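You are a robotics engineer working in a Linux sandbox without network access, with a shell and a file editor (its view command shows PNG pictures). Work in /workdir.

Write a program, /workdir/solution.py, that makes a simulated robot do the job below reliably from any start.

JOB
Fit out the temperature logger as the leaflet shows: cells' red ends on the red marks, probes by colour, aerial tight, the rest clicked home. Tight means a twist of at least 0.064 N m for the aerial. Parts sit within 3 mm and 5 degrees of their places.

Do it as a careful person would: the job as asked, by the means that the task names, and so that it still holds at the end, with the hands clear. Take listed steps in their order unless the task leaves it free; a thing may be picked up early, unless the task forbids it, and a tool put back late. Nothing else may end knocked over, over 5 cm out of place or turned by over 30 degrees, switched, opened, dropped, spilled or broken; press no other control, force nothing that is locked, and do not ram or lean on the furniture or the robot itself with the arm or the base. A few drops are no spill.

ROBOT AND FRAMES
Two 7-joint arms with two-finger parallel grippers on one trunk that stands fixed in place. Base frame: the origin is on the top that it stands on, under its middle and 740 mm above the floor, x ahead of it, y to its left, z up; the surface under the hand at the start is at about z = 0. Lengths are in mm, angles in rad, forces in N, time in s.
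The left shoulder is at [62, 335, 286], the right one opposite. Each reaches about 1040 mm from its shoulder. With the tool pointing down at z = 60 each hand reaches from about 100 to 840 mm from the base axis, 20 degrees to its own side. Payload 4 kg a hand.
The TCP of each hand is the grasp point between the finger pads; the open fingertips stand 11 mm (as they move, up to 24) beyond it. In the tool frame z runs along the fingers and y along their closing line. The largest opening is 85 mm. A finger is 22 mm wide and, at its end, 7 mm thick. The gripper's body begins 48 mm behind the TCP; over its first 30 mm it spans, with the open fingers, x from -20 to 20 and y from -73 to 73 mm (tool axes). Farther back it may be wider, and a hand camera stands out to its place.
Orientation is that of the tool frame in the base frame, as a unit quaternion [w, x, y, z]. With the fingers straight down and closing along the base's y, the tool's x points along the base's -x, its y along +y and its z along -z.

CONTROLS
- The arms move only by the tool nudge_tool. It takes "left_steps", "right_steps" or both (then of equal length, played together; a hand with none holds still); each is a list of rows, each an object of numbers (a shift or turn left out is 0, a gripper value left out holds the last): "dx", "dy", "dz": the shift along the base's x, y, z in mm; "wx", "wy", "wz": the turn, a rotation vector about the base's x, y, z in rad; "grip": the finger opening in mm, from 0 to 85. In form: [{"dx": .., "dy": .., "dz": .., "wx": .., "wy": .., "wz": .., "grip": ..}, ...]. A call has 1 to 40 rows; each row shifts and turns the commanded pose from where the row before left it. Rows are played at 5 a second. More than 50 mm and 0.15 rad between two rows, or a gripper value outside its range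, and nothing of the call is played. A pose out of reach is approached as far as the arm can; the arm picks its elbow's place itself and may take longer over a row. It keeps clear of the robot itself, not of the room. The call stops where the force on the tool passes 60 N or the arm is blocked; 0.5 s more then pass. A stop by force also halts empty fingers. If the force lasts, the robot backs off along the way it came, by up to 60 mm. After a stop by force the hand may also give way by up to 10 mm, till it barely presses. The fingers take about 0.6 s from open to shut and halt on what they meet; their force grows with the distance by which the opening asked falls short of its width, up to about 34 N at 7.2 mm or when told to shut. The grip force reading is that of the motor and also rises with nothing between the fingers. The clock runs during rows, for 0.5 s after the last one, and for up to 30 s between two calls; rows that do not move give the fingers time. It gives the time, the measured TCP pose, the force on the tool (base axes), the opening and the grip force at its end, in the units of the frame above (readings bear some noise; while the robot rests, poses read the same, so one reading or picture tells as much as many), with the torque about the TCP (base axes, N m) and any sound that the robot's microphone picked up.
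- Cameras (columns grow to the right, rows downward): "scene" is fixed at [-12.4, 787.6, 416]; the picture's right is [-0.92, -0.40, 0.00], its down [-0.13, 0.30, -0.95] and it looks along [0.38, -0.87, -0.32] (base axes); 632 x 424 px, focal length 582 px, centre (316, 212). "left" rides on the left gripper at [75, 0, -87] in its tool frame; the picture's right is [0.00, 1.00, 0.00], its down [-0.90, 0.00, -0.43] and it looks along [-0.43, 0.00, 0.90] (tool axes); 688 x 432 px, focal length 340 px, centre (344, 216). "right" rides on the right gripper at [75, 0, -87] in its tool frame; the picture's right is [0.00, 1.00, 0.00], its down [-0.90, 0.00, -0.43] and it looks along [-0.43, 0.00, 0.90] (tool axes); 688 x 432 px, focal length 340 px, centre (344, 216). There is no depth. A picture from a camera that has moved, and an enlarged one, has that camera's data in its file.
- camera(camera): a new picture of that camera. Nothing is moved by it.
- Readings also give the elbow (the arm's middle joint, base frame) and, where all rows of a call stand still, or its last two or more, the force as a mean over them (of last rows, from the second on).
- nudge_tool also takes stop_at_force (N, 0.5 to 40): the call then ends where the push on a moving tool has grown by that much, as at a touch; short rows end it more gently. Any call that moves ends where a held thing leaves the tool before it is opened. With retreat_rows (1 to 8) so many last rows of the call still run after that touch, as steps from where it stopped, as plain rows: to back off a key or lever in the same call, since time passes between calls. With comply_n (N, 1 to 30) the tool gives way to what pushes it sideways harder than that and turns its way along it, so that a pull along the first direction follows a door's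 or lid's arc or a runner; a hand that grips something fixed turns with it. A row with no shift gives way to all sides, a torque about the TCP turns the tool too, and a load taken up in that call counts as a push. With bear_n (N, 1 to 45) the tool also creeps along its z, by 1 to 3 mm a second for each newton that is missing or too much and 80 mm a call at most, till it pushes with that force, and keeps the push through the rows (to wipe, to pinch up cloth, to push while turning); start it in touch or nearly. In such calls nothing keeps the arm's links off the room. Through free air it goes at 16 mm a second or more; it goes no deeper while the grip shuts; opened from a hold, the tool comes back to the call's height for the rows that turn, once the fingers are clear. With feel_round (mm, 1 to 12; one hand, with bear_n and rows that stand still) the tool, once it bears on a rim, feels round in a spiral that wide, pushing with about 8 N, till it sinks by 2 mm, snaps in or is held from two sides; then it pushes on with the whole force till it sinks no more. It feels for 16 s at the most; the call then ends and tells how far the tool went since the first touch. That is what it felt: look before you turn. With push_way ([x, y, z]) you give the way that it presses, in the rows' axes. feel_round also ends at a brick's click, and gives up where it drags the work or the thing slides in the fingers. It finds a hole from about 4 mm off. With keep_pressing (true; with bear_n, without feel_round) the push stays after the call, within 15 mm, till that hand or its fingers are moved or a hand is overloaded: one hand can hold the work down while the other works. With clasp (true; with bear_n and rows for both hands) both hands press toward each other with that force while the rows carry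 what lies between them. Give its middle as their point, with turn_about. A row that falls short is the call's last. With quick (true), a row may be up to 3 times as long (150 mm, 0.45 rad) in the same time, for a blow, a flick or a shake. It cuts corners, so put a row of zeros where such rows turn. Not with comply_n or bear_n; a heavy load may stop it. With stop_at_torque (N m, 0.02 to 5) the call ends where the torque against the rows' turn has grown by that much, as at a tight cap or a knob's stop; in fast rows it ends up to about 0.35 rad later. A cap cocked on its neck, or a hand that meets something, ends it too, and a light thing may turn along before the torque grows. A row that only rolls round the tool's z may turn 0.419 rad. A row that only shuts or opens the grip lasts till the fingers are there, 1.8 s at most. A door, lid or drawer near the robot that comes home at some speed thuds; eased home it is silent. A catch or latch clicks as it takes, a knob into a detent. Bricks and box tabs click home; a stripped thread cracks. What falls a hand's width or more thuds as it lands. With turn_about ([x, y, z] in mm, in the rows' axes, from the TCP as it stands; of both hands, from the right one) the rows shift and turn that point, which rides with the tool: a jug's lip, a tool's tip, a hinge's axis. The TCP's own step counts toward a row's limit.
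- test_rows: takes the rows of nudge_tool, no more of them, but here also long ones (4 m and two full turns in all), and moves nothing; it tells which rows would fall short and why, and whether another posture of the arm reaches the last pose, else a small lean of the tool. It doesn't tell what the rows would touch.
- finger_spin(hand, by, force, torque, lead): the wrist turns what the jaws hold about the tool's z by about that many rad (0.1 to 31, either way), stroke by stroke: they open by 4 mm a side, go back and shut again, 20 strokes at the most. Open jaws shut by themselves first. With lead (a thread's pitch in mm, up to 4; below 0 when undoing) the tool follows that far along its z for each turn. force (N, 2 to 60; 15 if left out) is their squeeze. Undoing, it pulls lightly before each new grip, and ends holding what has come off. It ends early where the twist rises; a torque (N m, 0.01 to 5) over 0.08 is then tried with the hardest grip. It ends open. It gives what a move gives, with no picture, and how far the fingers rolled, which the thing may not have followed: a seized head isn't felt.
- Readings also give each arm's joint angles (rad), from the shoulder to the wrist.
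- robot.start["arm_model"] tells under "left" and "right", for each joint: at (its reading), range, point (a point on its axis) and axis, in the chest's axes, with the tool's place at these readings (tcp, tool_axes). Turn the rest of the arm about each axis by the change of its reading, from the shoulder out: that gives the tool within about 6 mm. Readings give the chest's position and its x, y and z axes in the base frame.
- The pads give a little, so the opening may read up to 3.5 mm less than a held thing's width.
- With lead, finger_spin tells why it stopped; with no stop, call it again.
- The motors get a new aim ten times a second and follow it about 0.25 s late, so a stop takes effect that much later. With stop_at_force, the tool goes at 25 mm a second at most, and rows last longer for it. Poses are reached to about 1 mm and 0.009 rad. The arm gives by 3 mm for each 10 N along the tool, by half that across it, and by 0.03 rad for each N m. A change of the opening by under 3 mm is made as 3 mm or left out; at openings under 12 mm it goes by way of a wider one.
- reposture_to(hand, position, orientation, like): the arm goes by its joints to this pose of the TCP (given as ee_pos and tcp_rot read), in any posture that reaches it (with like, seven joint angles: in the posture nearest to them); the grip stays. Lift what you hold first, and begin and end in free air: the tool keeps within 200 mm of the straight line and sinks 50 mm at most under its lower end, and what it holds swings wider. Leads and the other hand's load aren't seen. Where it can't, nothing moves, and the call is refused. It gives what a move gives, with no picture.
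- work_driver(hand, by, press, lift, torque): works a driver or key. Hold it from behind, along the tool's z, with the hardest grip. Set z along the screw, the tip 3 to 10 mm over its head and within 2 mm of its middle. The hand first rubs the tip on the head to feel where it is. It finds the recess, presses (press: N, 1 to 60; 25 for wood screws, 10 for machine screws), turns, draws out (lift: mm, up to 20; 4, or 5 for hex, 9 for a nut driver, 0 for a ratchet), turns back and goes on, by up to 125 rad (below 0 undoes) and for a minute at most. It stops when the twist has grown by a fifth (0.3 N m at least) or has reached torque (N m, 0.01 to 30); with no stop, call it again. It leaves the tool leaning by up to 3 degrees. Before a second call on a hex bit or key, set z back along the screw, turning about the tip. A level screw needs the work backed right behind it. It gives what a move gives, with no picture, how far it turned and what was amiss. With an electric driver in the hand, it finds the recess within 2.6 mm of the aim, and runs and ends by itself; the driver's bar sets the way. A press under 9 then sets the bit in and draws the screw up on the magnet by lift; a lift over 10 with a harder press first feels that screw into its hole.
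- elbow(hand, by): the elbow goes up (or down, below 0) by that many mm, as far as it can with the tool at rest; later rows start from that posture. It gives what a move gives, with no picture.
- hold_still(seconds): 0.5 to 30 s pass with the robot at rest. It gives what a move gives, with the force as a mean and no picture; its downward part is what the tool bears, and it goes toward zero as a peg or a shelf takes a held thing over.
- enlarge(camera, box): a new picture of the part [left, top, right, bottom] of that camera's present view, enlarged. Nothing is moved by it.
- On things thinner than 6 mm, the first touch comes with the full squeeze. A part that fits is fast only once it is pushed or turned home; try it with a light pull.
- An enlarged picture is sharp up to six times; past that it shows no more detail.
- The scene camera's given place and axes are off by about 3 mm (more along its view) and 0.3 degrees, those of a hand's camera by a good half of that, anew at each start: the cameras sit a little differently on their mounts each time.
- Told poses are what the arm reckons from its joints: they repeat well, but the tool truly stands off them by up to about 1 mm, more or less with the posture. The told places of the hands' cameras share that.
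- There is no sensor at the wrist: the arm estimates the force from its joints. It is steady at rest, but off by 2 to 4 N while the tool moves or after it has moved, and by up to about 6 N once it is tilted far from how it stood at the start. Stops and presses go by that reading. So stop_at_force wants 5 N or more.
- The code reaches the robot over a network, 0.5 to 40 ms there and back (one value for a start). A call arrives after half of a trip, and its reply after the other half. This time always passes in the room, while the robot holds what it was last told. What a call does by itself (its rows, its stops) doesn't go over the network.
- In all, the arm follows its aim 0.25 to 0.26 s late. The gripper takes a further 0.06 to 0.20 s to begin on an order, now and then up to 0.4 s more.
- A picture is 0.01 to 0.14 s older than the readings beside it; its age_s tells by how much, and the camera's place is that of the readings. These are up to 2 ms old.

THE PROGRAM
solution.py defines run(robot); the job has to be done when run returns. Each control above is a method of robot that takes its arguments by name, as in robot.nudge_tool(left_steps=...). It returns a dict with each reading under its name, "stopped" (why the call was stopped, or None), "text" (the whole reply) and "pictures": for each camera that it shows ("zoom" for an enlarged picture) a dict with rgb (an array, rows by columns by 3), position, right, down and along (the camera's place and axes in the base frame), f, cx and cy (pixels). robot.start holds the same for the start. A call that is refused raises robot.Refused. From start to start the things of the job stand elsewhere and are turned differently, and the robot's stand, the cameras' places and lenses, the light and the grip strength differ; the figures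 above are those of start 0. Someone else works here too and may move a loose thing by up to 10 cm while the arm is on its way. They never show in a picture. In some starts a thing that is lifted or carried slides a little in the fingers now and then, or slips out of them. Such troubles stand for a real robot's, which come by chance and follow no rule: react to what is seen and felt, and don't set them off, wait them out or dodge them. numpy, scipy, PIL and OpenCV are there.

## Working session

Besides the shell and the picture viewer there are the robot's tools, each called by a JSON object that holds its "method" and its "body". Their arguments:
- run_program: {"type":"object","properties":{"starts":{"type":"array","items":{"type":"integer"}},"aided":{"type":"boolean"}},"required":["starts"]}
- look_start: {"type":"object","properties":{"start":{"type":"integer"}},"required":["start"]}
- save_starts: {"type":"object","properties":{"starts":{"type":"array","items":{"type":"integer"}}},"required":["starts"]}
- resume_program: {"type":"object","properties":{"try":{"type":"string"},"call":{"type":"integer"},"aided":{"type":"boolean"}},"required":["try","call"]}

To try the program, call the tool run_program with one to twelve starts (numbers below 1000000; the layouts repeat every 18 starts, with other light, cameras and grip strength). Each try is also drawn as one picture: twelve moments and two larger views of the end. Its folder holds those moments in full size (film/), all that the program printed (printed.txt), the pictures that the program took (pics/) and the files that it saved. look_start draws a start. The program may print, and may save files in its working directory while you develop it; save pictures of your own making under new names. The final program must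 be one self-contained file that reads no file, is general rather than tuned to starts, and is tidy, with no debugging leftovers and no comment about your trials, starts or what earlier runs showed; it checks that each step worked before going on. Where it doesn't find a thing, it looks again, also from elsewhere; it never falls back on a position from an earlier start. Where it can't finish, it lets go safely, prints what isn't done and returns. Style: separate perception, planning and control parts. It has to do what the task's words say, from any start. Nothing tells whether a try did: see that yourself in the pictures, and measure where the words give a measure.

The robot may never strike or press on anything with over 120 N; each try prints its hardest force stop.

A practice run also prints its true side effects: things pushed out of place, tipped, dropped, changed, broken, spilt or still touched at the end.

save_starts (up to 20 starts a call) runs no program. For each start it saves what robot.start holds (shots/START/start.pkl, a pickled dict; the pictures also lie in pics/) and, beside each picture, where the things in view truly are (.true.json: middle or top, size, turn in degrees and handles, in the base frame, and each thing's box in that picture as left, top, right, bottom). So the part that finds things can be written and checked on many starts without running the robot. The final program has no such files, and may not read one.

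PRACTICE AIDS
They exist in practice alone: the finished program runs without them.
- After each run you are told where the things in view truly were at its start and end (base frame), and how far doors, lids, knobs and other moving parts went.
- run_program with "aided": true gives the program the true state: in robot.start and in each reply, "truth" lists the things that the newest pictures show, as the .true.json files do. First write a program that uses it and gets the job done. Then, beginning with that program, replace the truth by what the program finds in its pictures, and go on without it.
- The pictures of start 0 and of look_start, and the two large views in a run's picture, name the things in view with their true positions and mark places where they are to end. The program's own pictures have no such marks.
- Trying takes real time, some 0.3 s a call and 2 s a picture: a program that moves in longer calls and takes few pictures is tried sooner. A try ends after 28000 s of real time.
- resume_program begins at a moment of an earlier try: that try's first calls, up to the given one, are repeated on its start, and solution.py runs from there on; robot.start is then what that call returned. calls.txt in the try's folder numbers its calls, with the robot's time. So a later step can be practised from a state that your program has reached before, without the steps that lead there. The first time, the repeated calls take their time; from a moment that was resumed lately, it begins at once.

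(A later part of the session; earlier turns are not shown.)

View /workdir/runs/023_start93/film.png

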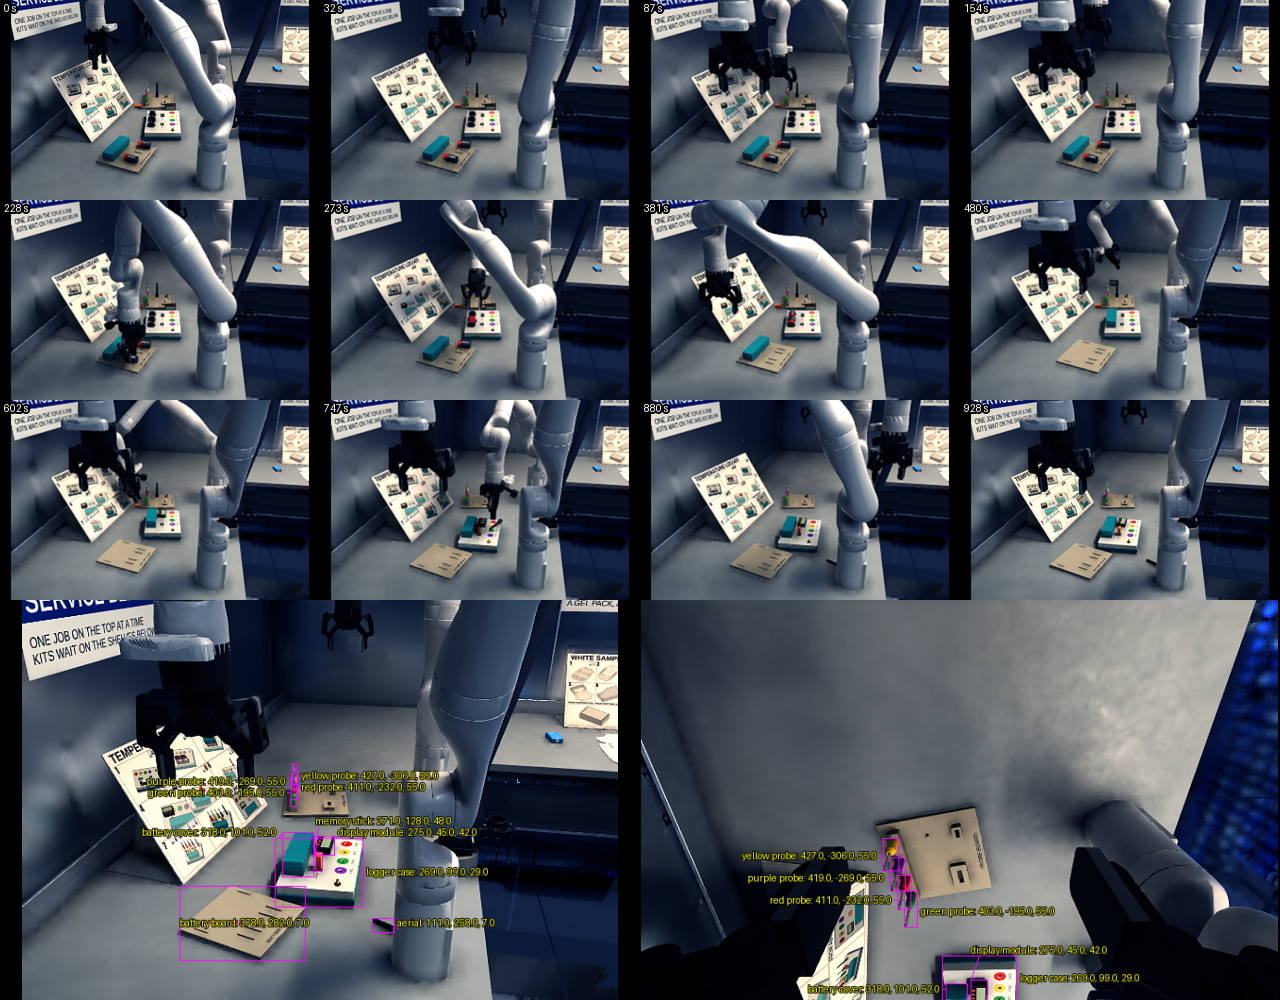

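```bash
cd /workdir && ls && wc -l src/*.py dev/*.py && cat build.py && cat src/a_geometry.py
```

```text
build.py
dev
pics
runs
shots
solution.py
src
src_bak1
src_bak2
src_bak3
src_bak4
start0
view
   137 src/a_geometry.py
   358 src/b_models.py
   588 src/c_perception.py
   425 src/d_planning.py
   592 src/e_control.py
    76 src/kin.py
     1 dev/am.py
    59 dev/arm0.py
    14 dev/ba0.py
    49 dev/ba1.py
    49 dev/common.py
     9 dev/data.py
    29 dev/drop.py
    18 dev/e1.py
    26 dev/e2.py
    21 dev/e3.py
    33 dev/e4.py
    82 dev/e5.py
    17 dev/e6.py
    78 dev/e7.py
    34 dev/ev.py
    15 dev/f1.py
    16 dev/f2.py
     6 dev/f3.py
    12 dev/f4.py
    18 dev/f5.py
    23 dev/fitmodel.py
    24 dev/g1.py
    14 dev/g2.py
    12 dev/grid.py
     7 dev/h1.py
    15 dev/h2.py
    14 dev/h3.py
    67 dev/lib0.py
     6 dev/list.py
     6 dev/list2.py
    89 dev/log.py
     9 dev/m1.py
    10 dev/m2.py
    17 dev/m3.py
    34 dev/m4.py
    27 dev/m5.py
    16 dev/m6.py
    30 dev/meas.py
    13 dev/mont.py
     3 dev/p1.py
    35 dev/p2.py
     4 dev/stock.py
     7 dev/t1.py
     8 dev/t10.py
     8 dev/t11.py
    28 dev/t12.py
    24 dev/t13.py
     6 dev/t2.py
    14 dev/t3.py
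    39 dev/t4.py
    25 dev/t5.py
    15 dev/t6.py
     7 dev/t7.py
    28 dev/t8.py
    16 dev/t9.py
    10 dev/tk.py
    29 dev/w1.py
  3501 total
import sys,re
parts=[open(f'/workdir/src/{n}.py').read().strip('\n') for n in ('a_geometry','b_models','c_perception','d_planning','e_control')]
s='\n\n\n'.join(parts)+'\n'
if 'final' in sys.argv: s=''.join(l for l in s.splitlines(True) if not l.rstrip().endswith('# DEV'))
else:
    s+=open('/workdir/dev/log.py').read()
    for a in sys.argv[1:]: s+='\n'+open(a).read()
open('/workdir/solution.py','w').write(s); compile(s,'solution.py','exec'); print(len(s.splitlines()),'lines')
"""Fits out the temperature logger: cells, cover, display, memory stick, aerial, probes.

The file has five parts: geometry, models, perception, planning and control.
Lengths are in mm, angles in rad, forces in N. A pose is a 4 x 4 matrix.
"""
import collections
import contextlib
import functools
import itertools
import math
from dataclasses import dataclass

import cv2
import numpy as np
from scipy.ndimage import gaussian_filter
from scipy.spatial import ConvexHull
from scipy.spatial.transform import Rotation

# =====================================================================================
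# Geometry
# =====================================================================================

X, Y, Z = np.eye(3)


def unit(v):
    v = np.asarray(v, float)
    return v / np.maximum(np.linalg.norm(v, axis=-1, keepdims=True), 1e-12)


def wrap(angle):
    return (angle + math.pi) % math.tau - math.pi


def rot(vector):
    """The rotation matrix of a rotation vector."""
    return cv2.Rodrigues(np.asarray(vector, float))[0]


def rotvec(matrix):
    return Rotation.from_matrix(matrix[:3, :3]).as_rotvec()


def rot_between(a, b):
    """The smallest rotation that takes direction a to direction b."""
    axis = np.cross(a, b)
    if np.linalg.norm(axis) < 1e-9:
        axis = np.cross(a, X if abs(unit(a)[0]) < 0.9 else Y)
    return rot(unit(axis) * angle_between(a, b))


def angle_between(a, b):
    return math.acos(float(np.clip(unit(a) @ unit(b), -1, 1)))


def frame(rotation=None, place=(0, 0, 0)):
    pose = np.eye(4)
    if rotation is not None:
        pose[:3, :3] = rotation
    pose[:3, 3] = place
    return pose


def flat(x, y, z, yaw=0.0):
    return frame(rot(Z * yaw), (x, y, z))


def inverse(pose):
    return frame(pose[:3, :3].T, -pose[:3, :3].T @ pose[:3, 3])


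def carry(pose, points):
    """Points of a frame, expressed in its parent."""
    return np.asarray(points, float) @ pose[:3, :3].T + pose[:3, 3]


def shifted(pose, by):
    return frame(pose[:3, :3], pose[:3, 3] + by)


def turned_about(pose, rotation, pivot):
    """The pose after a turn about a point of its own frame."""
    after = rotation @ pose[:3, :3]
    return frame(after, carry(pose, pivot) - after @ pivot)


def yaw_of(pose):
    return math.atan2(pose[1, 0], pose[0, 0])


def distance(a, b):
    return float(np.linalg.norm(a[:3, 3] - b[:3, 3]))


def turn_between(a, b):
    return float(np.linalg.norm(rotvec(a[:3, :3] @ b[:3, :3].T)))


def is_over(a, b):
    """Whether the first pose is the second one, only higher."""
    return math.hypot(*(a - b)[:2, 3]) < 2 and a[2, 3] > b[2, 3] and turn_between(a, b) < 0.03


def ramp(value, zero_at, one_at):
    return np.clip((value - zero_at) / (one_at - zero_at), 0, 1)


def disc(radius):
    return cv2.getStructuringElement(cv2.MORPH_ELLIPSE, (2 * radius + 1,) * 2)


TOOL_DOWN = np.diag([-1.0, 1.0, -1.0])
CAMERA_PLACE = np.array([75.0, 0.0, -87.0])


def tool_rotation(heading, lean=(0, 0, 0)):
    """Fingers down with the camera facing along heading, then leant by a level rotation vector."""
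    return rot(lean) @ rot(Z * heading) @ TOOL_DOWN


def heading_and_lean(pose):
    lean = rot_between(-Z, pose[:3, 2])
    return yaw_of(lean.T @ pose[:3, :3] @ TOOL_DOWN), rotvec(lean)


def tool_line(start, end, extra_turns=0, step=15.0, turn_step=0.1):
    """Tool poses on a straight line; the heading goes the short way, plus whole extra turns."""
    heading, lean = heading_and_lean(start)
    end_heading, end_lean = heading_and_lean(end)
    spin = wrap(end_heading - heading) + math.tau * extra_turns
    turn = abs(spin) + np.linalg.norm(end_lean - lean)
    count = max(1, math.ceil(distance(start, end) / step), math.ceil(turn / turn_step))
    return [frame(tool_rotation(heading + s * spin, lean + s * (end_lean - lean)),
                  start[:3, 3] + s * (end[:3, 3] - start[:3, 3]))
            for s in np.arange(1, count + 1) / count]
```

```bash
cd /workdir && cat src/b_models.py
```

```text
# =====================================================================================
# Models
# =====================================================================================

PLAIN, PRINT, DARK, WHITE, BEIGE, SCREEN, RED, ORANGE, YELLOW, GREEN, TEAL, PURPLE = range(12)
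NOTHING = -1


class Solid:
    """A convex body of one colour. A very thin one stands for a printed mark.

    A glossy face loses its colour when it is seen at less than the glancing angle.
    """

    def __init__(self, colour, corners, glancing=0.0):
        hull = ConvexHull(corners)
        self.colour, self.glancing = colour, glancing
        self.corners = hull.points[hull.vertices]
        self.centre = (self.corners.min(0) + self.corners.max(0)) / 2
        self.radius = np.linalg.norm(self.corners - self.centre, axis=1).max()
        self.triangles = hull.points[hull.simplices]
        self.planes, self.face_of = np.unique(hull.equations.round(5) + 0.0, axis=0,
                                              return_inverse=True)
        pairs = [(i, k, j) for i, others in enumerate(hull.neighbors) for k, j in enumerate(others)
                 if self.face_of[i] < self.face_of[j]]
        self.edges = np.array([np.delete(self.triangles[i], k, axis=0) for i, k, _ in pairs])
        self.edge_faces = np.array([self.face_of[[i, j]] for i, _, j in pairs])

    def heights(self, points):
        """How far points lie above the plane of each face."""
        return points @ self.planes[:, :3].T + self.planes[:, 3]

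    def cast(self, origins, directions):
        """How far each ray goes before it enters the solid; infinite where it misses."""
        slope = directions @ self.planes[:, :3].T
        slope[np.abs(slope) < 1e-9] = 1e-9
        reach = -self.heights(origins) / slope
        enter = np.where(slope < 0, reach, 0).max(1)
        return np.where(enter < np.where(slope > 0, reach, np.inf).min(1), enter, np.inf)

    def skin(self, spacing):
        """Points spread evenly over the surface, with their normals and the area of each."""
        a, b, c = self.triangles.transpose(1, 0, 2)
        areas = np.cumsum(np.linalg.norm(np.cross(b - a, c - a), axis=1) / 2)
        count = max(10, int(areas[-1] / spacing ** 2))
        steps = np.arange(count) + 0.5
        which = np.searchsorted(areas, steps * areas[-1] / count)
        u, v = np.outer((0.7548777, 0.5698403), steps)[..., None] % 1
        u, v = np.where(u + v > 1, (1 - u, 1 - v), (u, v))
        points = a[which] + u * (b - a)[which] + v * (c - a)[which]
        return points, self.planes[self.face_of[which], :3], np.full(count, areas[-1] / count)

    def wires(self, spacing):
        """Points along all edges."""
        return np.concatenate([np.linspace(a, b, 2 + int(np.linalg.norm(b - a) / spacing))
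                               for a, b in self.edges])

    def outline(self, eye, spacing):
        """Points on the outline as seen from the eye, and the direction of the edge at each."""
        facing = self.heights(eye)[self.edge_faces] > self.glancing * np.linalg.norm(eye - self.centre)
        starts, ends = self.edges[facing[:, 0] != facing[:, 1]].transpose(1, 0, 2)
        seen = np.linalg.norm(np.cross(ends - starts, unit(starts - eye)), axis=1)
        if not len(seen):
            return np.empty((0, 3)), np.empty((0, 3))
        total = np.cumsum(seen)
        marks = np.arange(spacing / 2, total[-1], spacing)
        which = np.searchsorted(total, marks)
        share = ((total[which] - marks) / seen[which])[:, None]
        return ends[which] + share * (starts - ends)[which], unit(ends - starts)[which]


def block(colour, size, centre, bevel=0.0, glancing=0.0):
    corners = [np.multiply(signs, np.divide(size, 2) - bevel * (1 - keep))
               for signs in itertools.product((-1, 1), repeat=3) for keep in np.eye(3)]
    return Solid(colour, np.add(corners, centre), glancing)


def slab(colour, size, centre, radius):
    """A block whose upright edges are rounded."""
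    width, depth, height = np.divide(size, 2) - (radius, radius, 0)
    arc = [(width + radius * math.cos(a), depth + radius * math.sin(a), height)
           for a in np.linspace(0, math.pi / 2, 4)]
    return Solid(colour, [np.multiply(signs, point) + centre for point in arc
                          for signs in itertools.product((-1, 1), repeat=3)])


def turned(colour, profile, x=0.0, y=0.0, sides=24):
    """A solid of revolution about an upright axis; the profile lists radius and height."""
    angles = (np.arange(sides) + 0.5) * math.tau / sides
    grow = 1 + (math.pi / sides) ** 2 / 3
    return Solid(colour, [(x + grow * r * math.cos(a), y + grow * r * math.sin(a), z)
                          for r, z in profile for a in angles])


def patch(colour, width, depth, x, y, z):
    return block(colour, (width, depth, 0.04), (x, y, z + 0.02))


def spot(colour, diameter, x, y, z):
    return turned(colour, [(diameter / 2, z), (diameter / 2, z + 0.04)], x, y)


class Shape:
    """Solids that move as one."""

    def __init__(self, solids):
        self.solids = solids
        self.corners = np.concatenate([solid.corners for solid in solids])
        self.centre = (self.corners.min(0) + self.corners.max(0)) / 2
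        self.radius = np.linalg.norm(self.corners - self.centre, axis=1).max()

    def cast(self, origins, directions):
        """The distance and the colour of what each ray meets first."""
        origins = np.broadcast_to(origins, directions.shape)
        reach, colour = np.full(len(directions), np.inf), np.full(len(directions), NOTHING)
        close = np.flatnonzero(passes_near(self, origins, directions))
        for solid in self.solids if len(close) else ():
            rays = close[passes_near(solid, origins[close], directions[close])]
            if len(rays):
                hit = solid.cast(origins[rays], directions[rays])
                first = hit < reach[rays]
                reach[rays[first]], colour[rays[first]] = hit[first], solid.colour
        return reach, colour

    def holds(self, points, margin=0.0):
        """Which points lie inside, or within the margin."""
        return np.any([solid.heights(points).max(1) < margin for solid in self.solids], axis=0)

    def cloud(self):
        """Surface points, close enough for checks on room."""
        step = max(3.0, self.radius / 20)
        return thinned(np.concatenate([solid.wires(step) for solid in self.solids]
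                                      + [solid.skin(1.5 * step)[0] for solid in self.solids]), step / 3)


def passes_near(body, origins, directions):
    offset = body.centre - origins
    along = np.einsum("ij,ij->i", offset, directions)
    return np.einsum("ij,ij->i", offset, offset) - along ** 2 < body.radius ** 2


def thinned(points, spacing):
    return points[np.unique((points / spacing).round(), axis=0, return_index=True)[1]]


def tip_reach(gap):
    """How far the fingertips stand beyond the TCP."""
    return math.sqrt(57.1 ** 2 - (gap / 2 - 5.6) ** 2) - 32.9


def link(half_width, radius, start, end):
    """A bar of the finger linkage between two (y, z) points."""
    ring = [(radius * math.cos(a), radius * math.sin(a)) for a in np.arange(8) * math.tau / 8]
    return Solid(DARK, [(x, y + dy, z + dz) for x in (-half_width, half_width)
                        for y, z in (start, end) for dy, dz in ring])


HAND_BODY = Shape([
    block(DARK, (40, 84, 52), (0, 0, -74)), block(DARK, (24, 44, 38), (-45, 0, -102)),
    block(DARK, (30, 32, 32), (81, 0, -98)), block(DARK, (35, 32, 20), (52, 0, -115)),
    block(DARK, (52, 90, 35), (56, 0, -152)), turned(DARK, [(38, -100), (38, -145)], sides=12),
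    turned(DARK, [(48, -145), (56, -300), (56, -360)], sides=12)])


@functools.cache
def fingers(gap):
    """Both fingers with their linkages, in the tool frame; the gap is a whole number."""
    tip, solids = tip_reach(gap), []
    for side in (-1, 1):
        face = side * gap / 2
        elbow = (face + side * 27, tip - 49)
        knuckle = (side * (57.5 + 0.1 * gap), -63.5 - 0.29 * gap)
        pad = [(x * width, face + side * y, tip - z) for x in (-1, 1) for y in (0, 7)
               for width, z in ((9.5, 0), (11, 1.5), (11, 37.5))]
        solids += [Solid(DARK, pad), block(DARK, (15, 5.5, 42), (0, face + side * 9.75, tip - 28)),
                   link(19.5, 6.5, (face + side * 6.5, tip - 43), (side * 13, -78)),
                   link(13, 6, (face + side * 6.5, tip - 43), elbow),
                   link(13, 6, elbow, knuckle), link(13, 6, knuckle, (side * 30, -85))]
    return Shape(solids)


STAND = Shape([turned(PLAIN, [(58, 0), (58, 800)], 60, y, 12) for y in (-330, 330)]
              + [turned(PLAIN, [(54, 0), (54, 45), (45, 85)], sides=12),
                 block(PLAIN, (182, 62, 32), (-27, 0, 94)),
                 Solid(PLAIN, [(x + back, y, z) for x in (-20, 20) for y in (-20, 20)
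                               for back, z in ((0, 100), (-150, 800))])])
WALL = Shape([block(PLAIN, (400, 1600, 800), (200, 0, 400))])
UNKNOWN = Shape([block(PLAIN, (500, 1200, 270), (550, 0, 135))])


@dataclass
class Handling:
    """How a part is held and fitted.

    grips: the axes along which the jaws can close on it, each with its width there.
    parks: the directions that may point down when it is laid on the bare table, the best first.
    depth: how far over its seat it can first meet the case.
    entry: how far over its seat it meets nothing if it is well aimed.
    force: the push that takes it home.  lean: the most that the hand may lean while it is fitted.
    top: the point that the fingertips press on, and their opening for that.
    """
    grips: tuple
    parks: tuple
    depth: float
    entry: float
    force: float
    lean: float
    top: tuple


class Kind(Shape):
    """What a thing looks like and how it can lie.

    keys: groups of colours that it is first picked out by.  proof: the support that a sighting needs.
    downs: the directions, in its own frame, that point down when it rests.
    spins: how many turns about its z leave it looking the same.
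    level: the height of its frame, for a thing that always stands flat on the table.
    """

    def __init__(self, solids, keys, proof, downs=(-Z,), spins=1, handling=None, level=None):
        super().__init__(solids)
        self.keys, self.proof, self.handling, self.level = keys, proof, handling, level
        self.downs = unit(downs)
        self.rests = [rot_between(down, -Z) for down in self.downs]
        self.twins = np.array([flat(0, 0, 0, k * math.tau / spins) for k in range(spins)])
        self.is_round = spins > 4

    def underside(self, pose):
        """Of the directions that can point down at rest, the one that does so most in the pose."""
        downs = np.concatenate([carry(twin, self.downs) for twin in self.twins])
        return downs[(downs @ pose[2, :3]).argmin()]

    def unrolled(self, pose):
        """The pose with a round part's roll taken out."""
        if self.is_round:
            return pose @ flat(0, 0, 0, math.atan2(-pose[2, 1], -pose[2, 0]))
        return pose

    def levelled(self, pose):
        """The nearest pose in which the thing could rest on a level top."""
        pose = self.unrolled(pose)
        return turned_about(pose, rot_between(pose[:3, :3] @ self.underside(pose), -Z), self.centre)

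    def slant(self, pose):
        """How far the thing is turned from that pose of rest."""
        return turn_between(self.levelled(pose), self.unrolled(pose))

    def nearest_twin(self, pose, like):
        """Of the poses that look the same as the first, the one turned least from the second."""
        relative = pose[:3, :3].T @ like[:3, :3]
        spin = math.atan2(relative[1, 0] - relative[0, 1], relative[0, 0] + relative[1, 1])
        step = 1e-6 if self.is_round else math.tau / len(self.twins)
        return pose @ flat(0, 0, 0, step * round(spin / step))

    def flecks(self):
        """Open surface points: their places, normals, areas and colours."""
        parts = []
        for solid in self.solids:
            points, normals, areas = solid.skin(min(self.radius / 6, solid.radius / 2.5))
            keep = ~self.holds(points + 0.02 * normals) & (solid.colour != PLAIN)
            parts.append((points[keep], normals[keep], areas[keep],
                          np.full(keep.sum(), solid.colour)))
        return [np.concatenate(column) for column in zip(*parts)]


CASE_HEIGHT = 37.0
SOCKETS = {PURPLE: (30, 40), GREEN: (-8, 40), YELLOW: (-46, 40), RED: (-84, 40)}
DISPLAY_SLOT, STICK_SLOT, STUD, BAY_Y, BAY_XS = (-55, -5), (30, -5), (84, 40), -51, (28.5, -28.5)


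def case_solids():
    solids = [slab(WHITE, (210.4, 150.4, 2.5), (0, -2, -1.25), 3),
              slab(PLAIN, (210, 150, CASE_HEIGHT - 2.5), (0, -2, -1.25 - CASE_HEIGHT / 2), 3),
              patch(DARK, 34.5, 16.5, *DISPLAY_SLOT, 0), patch(DARK, 22.3, 14.9, *STICK_SLOT, 0),
              turned(PLAIN, [(6.2, 0), (6.2, 3.3)], *STUD, 6), turned(PLAIN, [(3, 3), (3, 10.5)], *STUD)]
    solids += [spot(colour, 24.6, x, y, 0) for colour, (x, y) in SOCKETS.items()]
    solids += [block(DARK, (5.2, 24.7, 19), (x, BAY_Y, 9.5)) for x in (-57.1, 0, 57.1)]
    for x in BAY_XS:
        solids += [patch(DARK, 50.5, 21.6, x + 0.8, BAY_Y, 0), patch(RED, 13.5, 18.7, x + 17.6, BAY_Y, 0.04)]
        solids += [block(DARK, (5.7, 3.3, 12), (x + dx, BAY_Y + dy, 6))
                   for dx in (-20, 20) for dy in (-15.2, 15.2)]
    return solids


def probe_kind(colour):
    return Kind([turned(PLAIN, [(2.4, -14), (3, -13.4), (3, 0)]),
                 turned(colour, [(7.4, 0), (7.9, 0.6), (7.9, 26.5), (3.4, 33.5)]),
                 turned(PLAIN, [(2.5, 33.5), (2.5, 71.3), (1.2, 72.8)])],
                [[colour]], 0.33, (-Z, X), 24, Handling(((Y, 15.8),), (X,), 15, 9, 22, 0.9, ((0, 0, 31), 9)))


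CASE = Kind(case_solids(), [[PURPLE], [GREEN], [YELLOW]], 0.27, level=CASE_HEIGHT)
CELL = Kind([turned(DARK, [(12.4, -25), (13, -24.4), (13, 12.2)]),
             turned(RED, [(13, 12.2), (13, 23.8)]), turned(PLAIN, [(3.5, 23.8), (3.5, 25)])],
            [[RED]], 0.33, (X, -Z), 24, Handling(((Y, 26), (Z, 50)), (X,), 20, 12, 16, 0.45, ((-13, 0, 0), 0)))
COVER = Kind([block(TEAL, (128, 42, 32), (0, 0, 16), 0.8, 0.2), patch(PLAIN, 122, 36, 0, 0, -0.04)],
             [[TEAL]], 0.33, (-Z, Y, Z), 2, Handling(((Y, 42), (Z, 32)), (-Z,), 26, 22, 22, 0.3, ((0, 0, 32), 0)))
DISPLAY = Kind([block(DARK, (54, 34, 16), (0, 0, 8), 1.1), block(PLAIN, (24, 6, 8), (0, 0, -4)),
                patch(SCREEN, 46.5, 18.5, 0, 4.7, 16)]
               + [spot(ORANGE, 6, x, -10.8, 16) for x in (-13.6, 0, 13.6)],
               [[DARK, SCREEN, ORANGE], [SCREEN]], 0.4,
               (-Z, (0, 0.55, -1), (0, -0.55, -1), Y, -Y, X, -X, Z), 1,
               Handling(((X, 54), (Y, 34)), ((0, 0.55, -1), (0, -0.55, -1), Y, -Y), 9, 8, 23, 0.7, ((0, 5, 16), 0)))
STICK = Kind([block(ORANGE, (19, 12, 34), (0, 0, 17), 0.9), block(PLAIN, (12, 4.5, 11), (0, 0, -5.5))],
             [[ORANGE]], 0.33, (Y, X, -Z, Z), 2, Handling(((X, 19), (Y, 12), (Z, 45)), (Y, X), 12, 8, 20, 0.9, ((0, 0, 34), 0)))
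AERIAL = Kind([turned(DARK, [(8.5, 0), (8.5, 19), (5.7, 29.5)]),
               turned(DARK, [(5.7, 29.5), (4.4, 83), (3.2, 84.6), (1.2, 85)])],
              [[DARK]], 0.55, (-Z, X), 24, Handling(((Y, 17),), (-Z, X), 8, 6, 8, 0.05, ((0, 0, 15), 28)))
PROBES = {colour: probe_kind(colour) for colour in SOCKETS}
PROBE_BOARD = Kind([block(BEIGE, (169.5, 169.5, 10), (0, 0, 5)), slab(PLAIN, (144, 22, 16), (0, 58, 18), 3),
                    slab(PLAIN, (48, 28, 10), (-40, -35, 15), 3), patch(DARK, 26, 8, -40, -35, 20),
                    slab(PLAIN, (24, 16, 14), (50, -48, 17), 3), patch(DARK, 13.5, 6.5, 50, -48, 24)],
                   [[BEIGE]], 0.3, level=0)
BATTERY_BOARD = Kind([block(BEIGE, (159.5, 169.5, 10), (0, 0, 5))], [[BEIGE]], 0.3, spins=2, level=0)
LEAFLET = Kind([Solid(PRINT, [(x, y + back, z) for x in (-210, 210) for back in (0, 0.5)
                              for y, z in ((-95.6, 0), (53.9, 266))])], [], 0.3, level=0)
SHADES = {
    CASE: [Solid(DARK, [(x * (105 + spread), y * (75 + spread) - 2, z) for x, y in ends
                        for spread, z in ((0, -3), (0, -CASE_HEIGHT), (8, -CASE_HEIGHT))])
           for ends in itertools.pairwise([(1, 1), (1, -1), (-1, -1), (-1, 1), (1, 1)])],
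    LEAFLET: [Solid(DARK, [(x, y, z) for x in (-215, 215) for y, z in ((-95, 0), (54, 266), (140, 0))])]}


@dataclass(eq=False)
class Thing:
    """One thing on the table; its pose is None while it isn't known, and doubtful if it wants a look.

    A part also has a seat, the pose that it is to end in, in the case's frame. It is fast once it
    has been pushed or screwed home, and fitted once it has been seen in its seat after that.
    """
    name: str
    kind: Shape
    pose: np.ndarray = None
    last_place: np.ndarray = None
    doubtful: bool = True
    seat: np.ndarray = None
    fast: bool = False
    fitted: bool = False

    @property
    def middle(self):
        return carry(self.pose, self.kind.centre)


def job_parts():
    """The parts in the leaflet's order."""
    cells = [Thing(f"{name} cell", CELL, seat=frame(rot(Y * math.pi / 2), (x, BAY_Y, 12)))
             for name, x in zip(("first", "second"), BAY_XS)]
    probes = [Thing(f"{name} probe", PROBES[colour], seat=flat(*SOCKETS[colour], -1))
              for name, colour in (("purple", PURPLE), ("green", GREEN), ("yellow", YELLOW), ("red", RED))]
    return [*cells, Thing("cover", COVER, seat=flat(0, BAY_Y, -1)),
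            Thing("display", DISPLAY, seat=flat(*DISPLAY_SLOT, -1)),
            Thing("memory stick", STICK, seat=flat(*STICK_SLOT, -1)),
            Thing("aerial", AERIAL, seat=flat(*STUD, 2.5)), *probes]
```

```bash
cd /workdir && cat src/d_planning.py
```

```text
# =====================================================================================
# Planning
# =====================================================================================

class Kinematics:
    """A shoulder-elbow-wrist model of one arm, good enough to judge reach and joint limits."""

    SWIVELS = (0.0, -0.3, 0.3, -0.6, 0.6)

    def __init__(self, model, chest):
        points = np.array(model["point"]) + chest
        axes = np.array(model["axis"])
        tool = np.array(model["tool_axes"]).T
        shoulder, elbow, wrist = points[1], points[3], points[5]
        self.shoulder = np.array([points[0][0], points[0][1], shoulder[2]])
        self.upper = np.linalg.norm(elbow - shoulder)
        self.fore = np.linalg.norm(wrist - elbow)
        self.hand = np.linalg.norm(np.array(model["tcp"]) + chest - wrist)
        self.limits = np.array(model["range"])
        self.signs = np.ones(7)
        for joint, link in ((0, Z), (2, elbow - shoulder), (4, wrist - elbow), (6, tool[:, 2])):
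            self.signs[joint] = np.sign(axes[joint] @ link)
        self.flange = self._chain(np.array(model["at"]) * self.signs).T @ tool

    @staticmethod
    def _chain(angles):
        rotation = np.eye(3)
        for joint, angle in enumerate(angles):
            rotation = rotation @ rot((Y if joint % 2 else Z) * angle)
        return rotation

    def _solve(self, pose, swivel):
        """Joint angles with the elbow swung from its highest place; the wrist bends either way."""
        reach = pose[:3, 3] - self.hand * pose[:3, 2] - self.shoulder
        span = np.linalg.norm(reach)
        cosine = (span ** 2 - self.upper ** 2 - self.fore ** 2) / (2 * self.upper * self.fore)
        bend = math.acos(float(np.clip(cosine, -1, 1)))
        lift = math.atan2(self.fore * math.sin(bend), self.upper + self.fore * math.cos(bend))
        pitch = angle_between(Z, reach) - lift
        upper = rot(unit(reach) * swivel) @ self._chain([math.atan2(reach[1], reach[0]), pitch])
        side = 1 if upper[0, 2] * reach[0] + upper[1, 2] * reach[1] >= 0 else -1
        first = zyz_angles(upper, side)
        wrist = (upper @ rot(Y * bend)).T @ pose[:3, :3] @ self.flange.T
        return [np.array([*first, bend, *zyz_angles(wrist, way)]) * self.signs for way in (1, -1)]

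    def posture(self, pose):
        """The best joint angles for a tool pose, and their ease: room to the limits, 0 if none."""
        best, best_ease = None, -np.inf
        for swivel in self.SWIVELS:
            for angles in self._solve(pose, swivel):
                room = np.minimum(angles - self.limits[:, 0], self.limits[:, 1] - angles)
                room[3] = 4 * min(room[3], angles[3] - 0.5)
                room[4] -= 0.9
                ease = min(room[1:].min(), 0.6)
                ease = ease * (1 - abs(swivel)) if ease > 0 else ease
                ease -= 0.01 * abs(angles[4])
                if ease > best_ease:
                    best, best_ease = angles, ease
            if best_ease > 0.4:
                break
        return best, best_ease

    def twist(self, angles):
        """How far the wrist is wound up."""
        signed = np.asarray(angles) * self.signs
        return signed[4] + signed[6]

    def twist_after(self, angles, path):
        twist = self.twist(angles)
        for pose in path:
            twist += wrap(self.twist(self._solve(pose, 0.0)[0]) - twist)
        return twist


def zyz_angles(rotation, way):
    middle = way * math.acos(float(np.clip(rotation[2, 2], -1, 1)))
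    first = math.atan2(way * rotation[1, 2], way * rotation[0, 2]) if abs(middle) > 1e-3 else 0.0
    return first, middle, yaw_of(rot(-Y * middle) @ rot(-Z * first) @ rotation)


class Relief:
    """The height of everything on the table, by the square millimetre, grown by a few margins."""

    CORNER, SIZE, MARGINS = np.array([-120, -720]), np.array([960, 1480]), (1, 3, 6, 12)

    def __init__(self, things):
        tenths = np.zeros(self.SIZE, np.int16)
        for thing in things:
            for solid in thing.kind.solids:
                window, top = self._top_view(solid, thing.pose.tobytes())
                tenths[window] = np.maximum(tenths[window], top)
        self.grown = {margin: cv2.dilate(tenths, disc(margin)) for margin in self.MARGINS}

    @classmethod
    @functools.lru_cache(maxsize=100)
    def _top_view(cls, solid, pose_bytes):
        pose = np.frombuffer(pose_bytes).reshape(4, 4)
        cells = cls._cells(carry(pose, solid.corners))
        window = tuple(slice(low, high + 1) for low, high in zip(cells.min(0), cells.max(0)))
        x, y = np.mgrid[window] + cls.CORNER[:, None, None]
        origins = carry(inverse(pose), np.stack([x, y, np.full_like(x, 1000)], -1))
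        drop = np.array([solid.cast(line, -pose[2:3, :3]) for line in origins])
        return window, (10 * np.maximum(1000 - drop, 0)).round().astype(np.int16)

    @classmethod
    def _cells(cls, points):
        return np.clip((points[..., :2] - cls.CORNER + 0.5).astype(np.int32), 0, cls.SIZE - 1)

    def room(self, points, margin):
        """How far a cloud could sink before one of its points comes within the margin of something."""
        cells = self._cells(points)
        return (points[..., 2] - self.grown[margin][cells[..., 0], cells[..., 1]] / 10).min(-1)

    def hides(self, target, eye):
        return self.room(np.linspace(target, eye, 80)[3:], 3) < 0

    def tips_cost(self, tips):
        """Zero for fingers with room all round, infinite for those that would touch something."""
        room = self.room(tips, 1)
        return (np.where(room < 0.8, math.inf, 0.3 * ramp(room, 3, 0.8))
                + 0.9 * (self.room(tips, 3) < 0.8) + 0.15 * (self.room(tips, 6) < 0.8))

    def hand_cost(self, tool, gaps):
        body = carry(tool, HAND_BODY.cloud)
        wide_room = self.room(body, 12)
        if self.room(body, 6) < 5 or wide_room < -250:
            return math.inf
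        tips = carry(tool, np.concatenate([fingers(round(gap)).cloud for gap in gaps]))
        return float(self.tips_cost(tips)) + 0.4 * (wide_room < 10)

    def free_spots(self, count):
        """Places on the bare table, well within reach, with the most room round them."""
        room = cv2.distanceTransform((self.grown[1] == 0).astype(np.uint8), cv2.DIST_L2, 3)
        places = np.mgrid[200:461:20, -460:461:20].reshape(2, -1).T
        room = room[tuple(self._cells(places).T)]
        worth = np.minimum(room, 110) - 0.1 * np.linalg.norm(places - (340, 0), axis=1)
        spots = []
        for place, space in zip(places[np.argsort(-worth)], room[np.argsort(-worth)]):
            if len(spots) < count and all(np.linalg.norm(place - spot) > 110 for spot, _ in spots):
                spots.append((place, space))
        return spots


class Planner:
    """Finds tool poses and ways for one arm."""

    FAR_SIDE = 410

    def __init__(self, side, model, chest):
        self.side, self.sign = side, 1 if side == "left" else -1
        self.kinematics = Kinematics(model, chest)
        self.eases = {}
        self.shunned = []

    def station(self, x, y):
        """A pose high over the arm's own half, with the camera facing the middle."""
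        return frame(tool_rotation(-self.sign * math.pi / 2), (x, self.sign * y, 380))

    def reach_cost(self, tool):
        """Zero for a tool pose within easy reach, infinite for one that is out of it."""
        key = (tool[:3] * (20, 20, 20, 0.1)).round().astype(int).tobytes()
        if key not in self.eases:
            self.eases[key] = self.kinematics.posture(tool)[1]
        across = -(self.sign * carry(tool, HAND_BODY.corners)[:, 1]).min()
        if self.eases[key] < 0.08 or across > self.FAR_SIDE:
            return math.inf
        failures = sum(distance(tool, pose) < 90 and turn_between(tool, pose) < 0.5 for pose in self.shunned)
        return 6 * max(0, 0.35 - self.eases[key]) + 0.003 * max(0, -self.sign * tool[1, 3]) + 2 * failures

    def windings(self, angles, start, end):
        """The whole extra turns that bring the wrist to the end pose within its limits."""
        goal = self.kinematics.twist(self.kinematics.posture(end)[0])
        twist = self.kinematics.twist_after(angles, tool_line(start, end, 0, 60, 0.4))
        return round((twist - goal) / math.tau)

    @staticmethod
    def in_the_open(pose, share=1.0):
        """The pose drawn toward the middle of the table and set upright, both by a share of the way."""
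        heading, lean = heading_and_lean(pose)
        return frame(tool_rotation(heading, (1 - share) * lean),
                     pose[:3, 3] + share * ((380, 0, 0) - pose[:3, 3]) * (1, 0.4, 0))

    def way(self, relief, angles, start, end, cloud):
        """Tool poses from over the start to over the end that keep the cloud clear, or None."""
        turns, best, best_cost = self.windings(angles, start, end), None, math.inf
        for margin, pull in ((12, 0), (12, 0.4), (12, 1), (6, 0.4), (6, 1)):
            first, last = self.in_the_open(start, pull), self.in_the_open(end, pull)
            path = [start, *tool_line(first, last, turns, 30, 0.13)]
            if pull:
                path[1:] = *tool_line(start, first, 0, 30), *path[1:], *tool_line(last, end, 0, 30)
            floor = max(pose[2, 3] + 15 - relief.room(carry(pose, cloud), margin) for pose in path)
            if floor > 450:
                continue
            path = [shifted(pose, Z * max(0, floor - pose[2, 3])) for pose in path]
            ease = min(self.kinematics.posture(pose)[1] for pose in path[::-2])
            cost = floor + 50 * pull + 30 * (12 - margin) + 600 * max(0, 0.15 - ease)
            if ease > 0 and cost < best_cost:
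                best, best_cost = path, cost
            if ease > 0.15 and floor < 250:
                break
        return best

    def can_tour(self, relief, angles, poses, cloud):
        """Whether there is a way from each of the poses to the next."""
        for start, end in itertools.pairwise(poses):
            if self.way(relief, angles, start, end, cloud) is None:
                return False
            angles = self.kinematics.posture(end)[0]
        return True

    def lookouts(self, relief, start, target, height, tried=()):
        """Sets of three tool poses whose camera sees the target from different sides, with their costs."""
        for heading in np.arange(12) * math.tau / 12:
            rotation = tool_rotation(heading)
            for rise in (0, 50, 110, 180):
                eyes = [target + (height + rise) * (rot(Z * heading) @ (-back, aside, 1))
                        for back, aside in ((0.12, -0.38), (0.65, 0), (0.12, 0.38))]
                poses = [frame(rotation, eye - rotation @ CAMERA_PLACE) for eye in eyes]
                cost = 3 * sum(relief.hand_cost(shifted(pose, -10 * Z), (85,)) for pose in poses)
                cost += sum(map(self.reach_cost, poses)) if math.isfinite(cost) else 0
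                if math.isfinite(cost):
                    cost += rise / 80 + 0.2 * turn_between(start, poses[0])
                    cost += sum(2 * relief.hides(target, eye) for eye in eyes)
                    cost += sum(3 * max(0, 1.6 - turn_between(old, poses[0])) for old in tried)
                    yield cost, min(poses, poses[::-1], key=lambda way: distance(start, way[0]))
                    break


def grasps_across(kind, axis, width):
    """Tool poses in a part's frame that close on it along one axis, with the cost and bearing of each."""
    first = X if axis[2] else Z
    span = np.arange(-round(kind.radius), round(kind.radius) + 1)
    plane = (span[:, None, None] * first + span[:, None] * np.cross(axis, first)).reshape(-1, 3)
    faces = plane[np.all([kind.holds(kind.centre + plane + side * axis * width / 2, 0.12)
                          for side in (-1, 1)], axis=0)]
    middle, tip = kind.centre + faces.mean(0), tip_reach(width)
    faces, body = faces - faces.mean(0), kind.cloud - middle
    deepest = np.where(np.abs(body @ axis) > 6, 36, 46 + tip)
    for bearing in range(32):
        along = rot(axis * bearing * math.tau / 32) @ first
        across = np.cross(axis, along)
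        u, v = faces @ across, faces @ along
        for aside in (a for a in (0, -4, 4, -8, 8, -14, 14, -24, 24, -40, 40) if abs(a) < u.max() + 3):
            limit = (body @ along + deepest)[np.abs(body @ across - aside) < 22].min()
            depths = np.arange(min(limit, v.max() + 8), v.min() + 3, -1.4)[:, None]
            shares = ramp(depths - v, 1, 6.5) * ramp(np.abs(u - aside), 11, 8) + 1e-9
            weights = shares / shares.sum(1, keepdims=True)
            centres = weights @ faces
            spreads = np.sqrt(np.abs(weights @ (faces ** 2).sum(1) - (centres ** 2).sum(1)))
            firmness = shares.max(1) * spreads
            costs = (3 / (1 + firmness) + 0.03 * np.linalg.norm(centres, axis=1)
                     + 0.06 * np.abs(centres @ across - aside))
            for depth, cost in zip(depths[firmness > 0.45, 0], costs[firmness > 0.45]):
                for side in (-1, 1) if cost < 2.3 else ():
                    yield (frame(np.transpose([side * across, side * axis, along]),
                                 middle + aside * across + (depth - tip) * along), cost, side * (bearing + 1))


@functools.cache
def grasps(kind):
    """All grasps of a kind of part as arrays: tool poses, costs, families and widths."""
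    rows = [(tool, cost + 0.25 * number, 100 * number + bearing, width)
            for number, (axis, width) in enumerate(kind.handling.grips)
            for tool, cost, bearing in grasps_across(kind, axis, width)]
    return [np.array(column) for column in zip(*rows)]


def squared(error, grasp, kind):
    """Where a part lies in jaws that closed on it a little off: they centre it and set it square."""
    centre = carry(error @ grasp, kind.centre) * (1, 0, 1)
    rotation = rot(Y * rotvec(error)[1]) @ grasp[:3, :3]
    return frame(rotation, centre - rotation @ kind.centre)


def way_out(tool):
    """The most upward direction in which open fingers can leave a part."""
    return unit(Z - tool[2, 1] * tool[:3, 1])


@dataclass
class Hold:
    """A tool pose on a part, with the opening that the fingers have before and after."""
    tool: np.ndarray
    gap: float
    cost: float


PLAYS = ((12, 0.0), (7, 0.3))


def hold_at(relief, tool, width):
    """The hold with an opening that leaves the fingers room to come and go."""
    backs = (0, 10, 25) if abs(tool[2, 1]) > 0.06 else (0,)
    stops = [shifted(tool, way_out(tool) * back) for back in backs]
    cost, gap = min((extra + max(relief.hand_cost(stop, (width, width + play)) for stop in stops),
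                     width + play) for play, extra in PLAYS)
    return Hold(tool, gap, cost)


class Holds:
    """The room that each grasp has on a part in one pose: first roughly for all, then on demand."""

    def __init__(self, relief, kind, pose, most_lean=1.15, most_roll=0.55, lean_cost=0.4):
        tools, _, _, self.widths = grasps(kind)
        self.relief, self.kind, self.pose = relief, kind, pose
        self.tools = (pose @ kind.twins)[:, None].astype(np.float32) @ tools.astype(np.float32)
        lean, roll = np.arccos(np.clip(-self.tools[..., 2, 2], -1, 1)), np.abs(self.tools[..., 2, 1])
        self.tilts = np.where((lean < most_lean) & (roll < math.sin(most_roll)),
                              lean_cost * lean * (lean + 0.5) + roll ** 2, math.inf)
        self.bounds, self.known = self.tilts.copy(), {}
        for width in set(self.widths):
            corners = fingers(round(width + PLAYS[-1][0])).corners
            corners = thinned(corners[corners[:, 2] > -30], 8).astype(np.float32)
            for tools, bounds in zip(self.tools, self.bounds):
                some = np.isfinite(bounds) & (self.widths == width)
                bounds[some] += relief.tips_cost(
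                    corners @ tools[some, :3, :3].transpose(0, 2, 1) + tools[some, None, :3, 3])

    @property
    def least(self):
        """No move to or from this pose can cost less."""
        return (grasps(self.kind)[1] + self.bounds).min()

    def options(self, number):
        """The holds that have room for one of the grasps."""
        if number not in self.known:
            self.known[number] = []
            for twin in np.flatnonzero(np.isfinite(self.bounds[:, number])):
                tool = self.pose @ self.kind.twins[twin] @ grasps(self.kind)[0][number]
                hold = hold_at(self.relief, tool, self.widths[number])
                hold.cost += self.tilts[twin, number]
                if math.isfinite(hold.cost):
                    self.known[number].append(hold)
        return self.known[number]


@dataclass
class Move:
    """One arm takes a part with one grasp, to its seat or to a place on the table."""
    side: str
    width: float
    pick: Hold
    put: Hold
    goal: np.ndarray
    cost: float


def best_move(planners, source, goal, limit=math.inf):
    """The cheapest move between two poses of a part that costs less than the limit, or None."""
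    _, costs, families, widths = grasps(source.kind)
    bounds = costs + source.bounds.min(0) + goal.bounds.min(0)
    best, tries = None, collections.Counter()
    for number in np.argsort(bounds):
        if bounds[number] >= limit - 0.05 or tries.total() > 120:
            break
        if tries[families[number]] >= 5:
            continue
        tries[families[number]] += 1
        for planner in planners if source.options(number) and goal.options(number) else ():
            picks, puts = (sorted(((hold.cost + planner.reach_cost(hold.tool), hold)
                                   for hold in holds.options(number)), key=lambda pair: pair[0])[:8]
                           for holds in (source, goal))
            for (pick_cost, pick), (put_cost, put) in itertools.product(picks, puts):
                cost = costs[number] + pick_cost + put_cost + 0.02 * np.abs(pick.tool - put.tool)[:3, :3].sum()
                if cost < limit:
                    best, limit = Move(planner.side, widths[number], pick, put, goal.pose, cost), cost
    return best


def parking_poses(relief, kind):
    """For each way of lying, the poses in which a part can be laid down on the bare table."""
    for down in kind.handling.parks:
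        rest = frame(rot_between(down, -Z))
        centre, lowest = carry(rest, kind.centre), carry(rest, kind.corners)[:, 2].min()
        yaws = [0] if kind.is_round and down[2] else np.arange(8) * math.tau / 8
        yield [flat(*spot, -lowest, yaw) @ shifted(rest, -centre * (1, 1, 0))
               for spot, room in relief.free_spots(5) if room > kind.radius + 12 for yaw in yaws]


def next_move(planners, relief, part, seat):
    """The move that takes a part to its seat, or first to where it can be held much better."""
    kind = part.kind
    source = Holds(relief, kind, part.pose)
    seated = Holds(relief, kind, seat, kind.handling.lean, 0.1, 1.2)
    direct = best_move(planners, source, seated)
    if direct and direct.cost < seated.least + 1.6:
        return direct
    best, best_cost, any_move = direct, direct.cost - 1.2 if direct else math.inf, None
    for poses in parking_poses(relief, kind):
        for pose in poses:
            parked = Holds(relief, kind, pose, most_roll=0.1)
            onward = best_move(planners, parked, seated, best_cost - 0.3)
            move = (onward or not (any_move or best)) and best_move(planners, source, parked)
            any_move = any_move or move
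            if onward and move and onward.cost + 0.3 * move.cost < best_cost:
                best, best_cost = move, onward.cost + 0.3 * move.cost
        if best:
            return best
    return any_move


def best_put(planner, relief, kind, grasp, width, goals, like):
    """The best hold in which a part, as it now lies in the fingers, comes to one of the goals."""
    holds = []
    for goal, twin in itertools.product(goals, kind.twins):
        tool = goal @ twin @ inverse(grasp)
        if angle_between(-Z, tool[:3, 2]) < 1.2 and abs(tool[2, 1]) < 0.2:
            hold = hold_at(relief, tool, width)
            if math.isfinite(hold.cost):
                hold.cost += planner.reach_cost(tool) + 0.1 * turn_between(tool, like)
                holds.append(hold)
    return min((hold for hold in holds if math.isfinite(hold.cost)), key=lambda hold: hold.cost, default=None)


def best_press(planners, relief, kind, pose):
    """The arm and the hold in which the fingertips stand on top of a part, or None."""
    (point, gap), options = kind.handling.top, []
    for heading in yaw_of(pose) + np.arange(12) * math.tau / 12:
        tool = frame(tool_rotation(heading), carry(pose, point) + Z * tip_reach(gap))
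        cost = relief.hand_cost(shifted(tool, -Z * 2), (gap,))
        options += [(planner.side, Hold(tool, gap, cost + planner.reach_cost(tool))) for planner in planners]
    best = min(options, key=lambda option: option[1].cost)
    return best if math.isfinite(best[1].cost) else None
```

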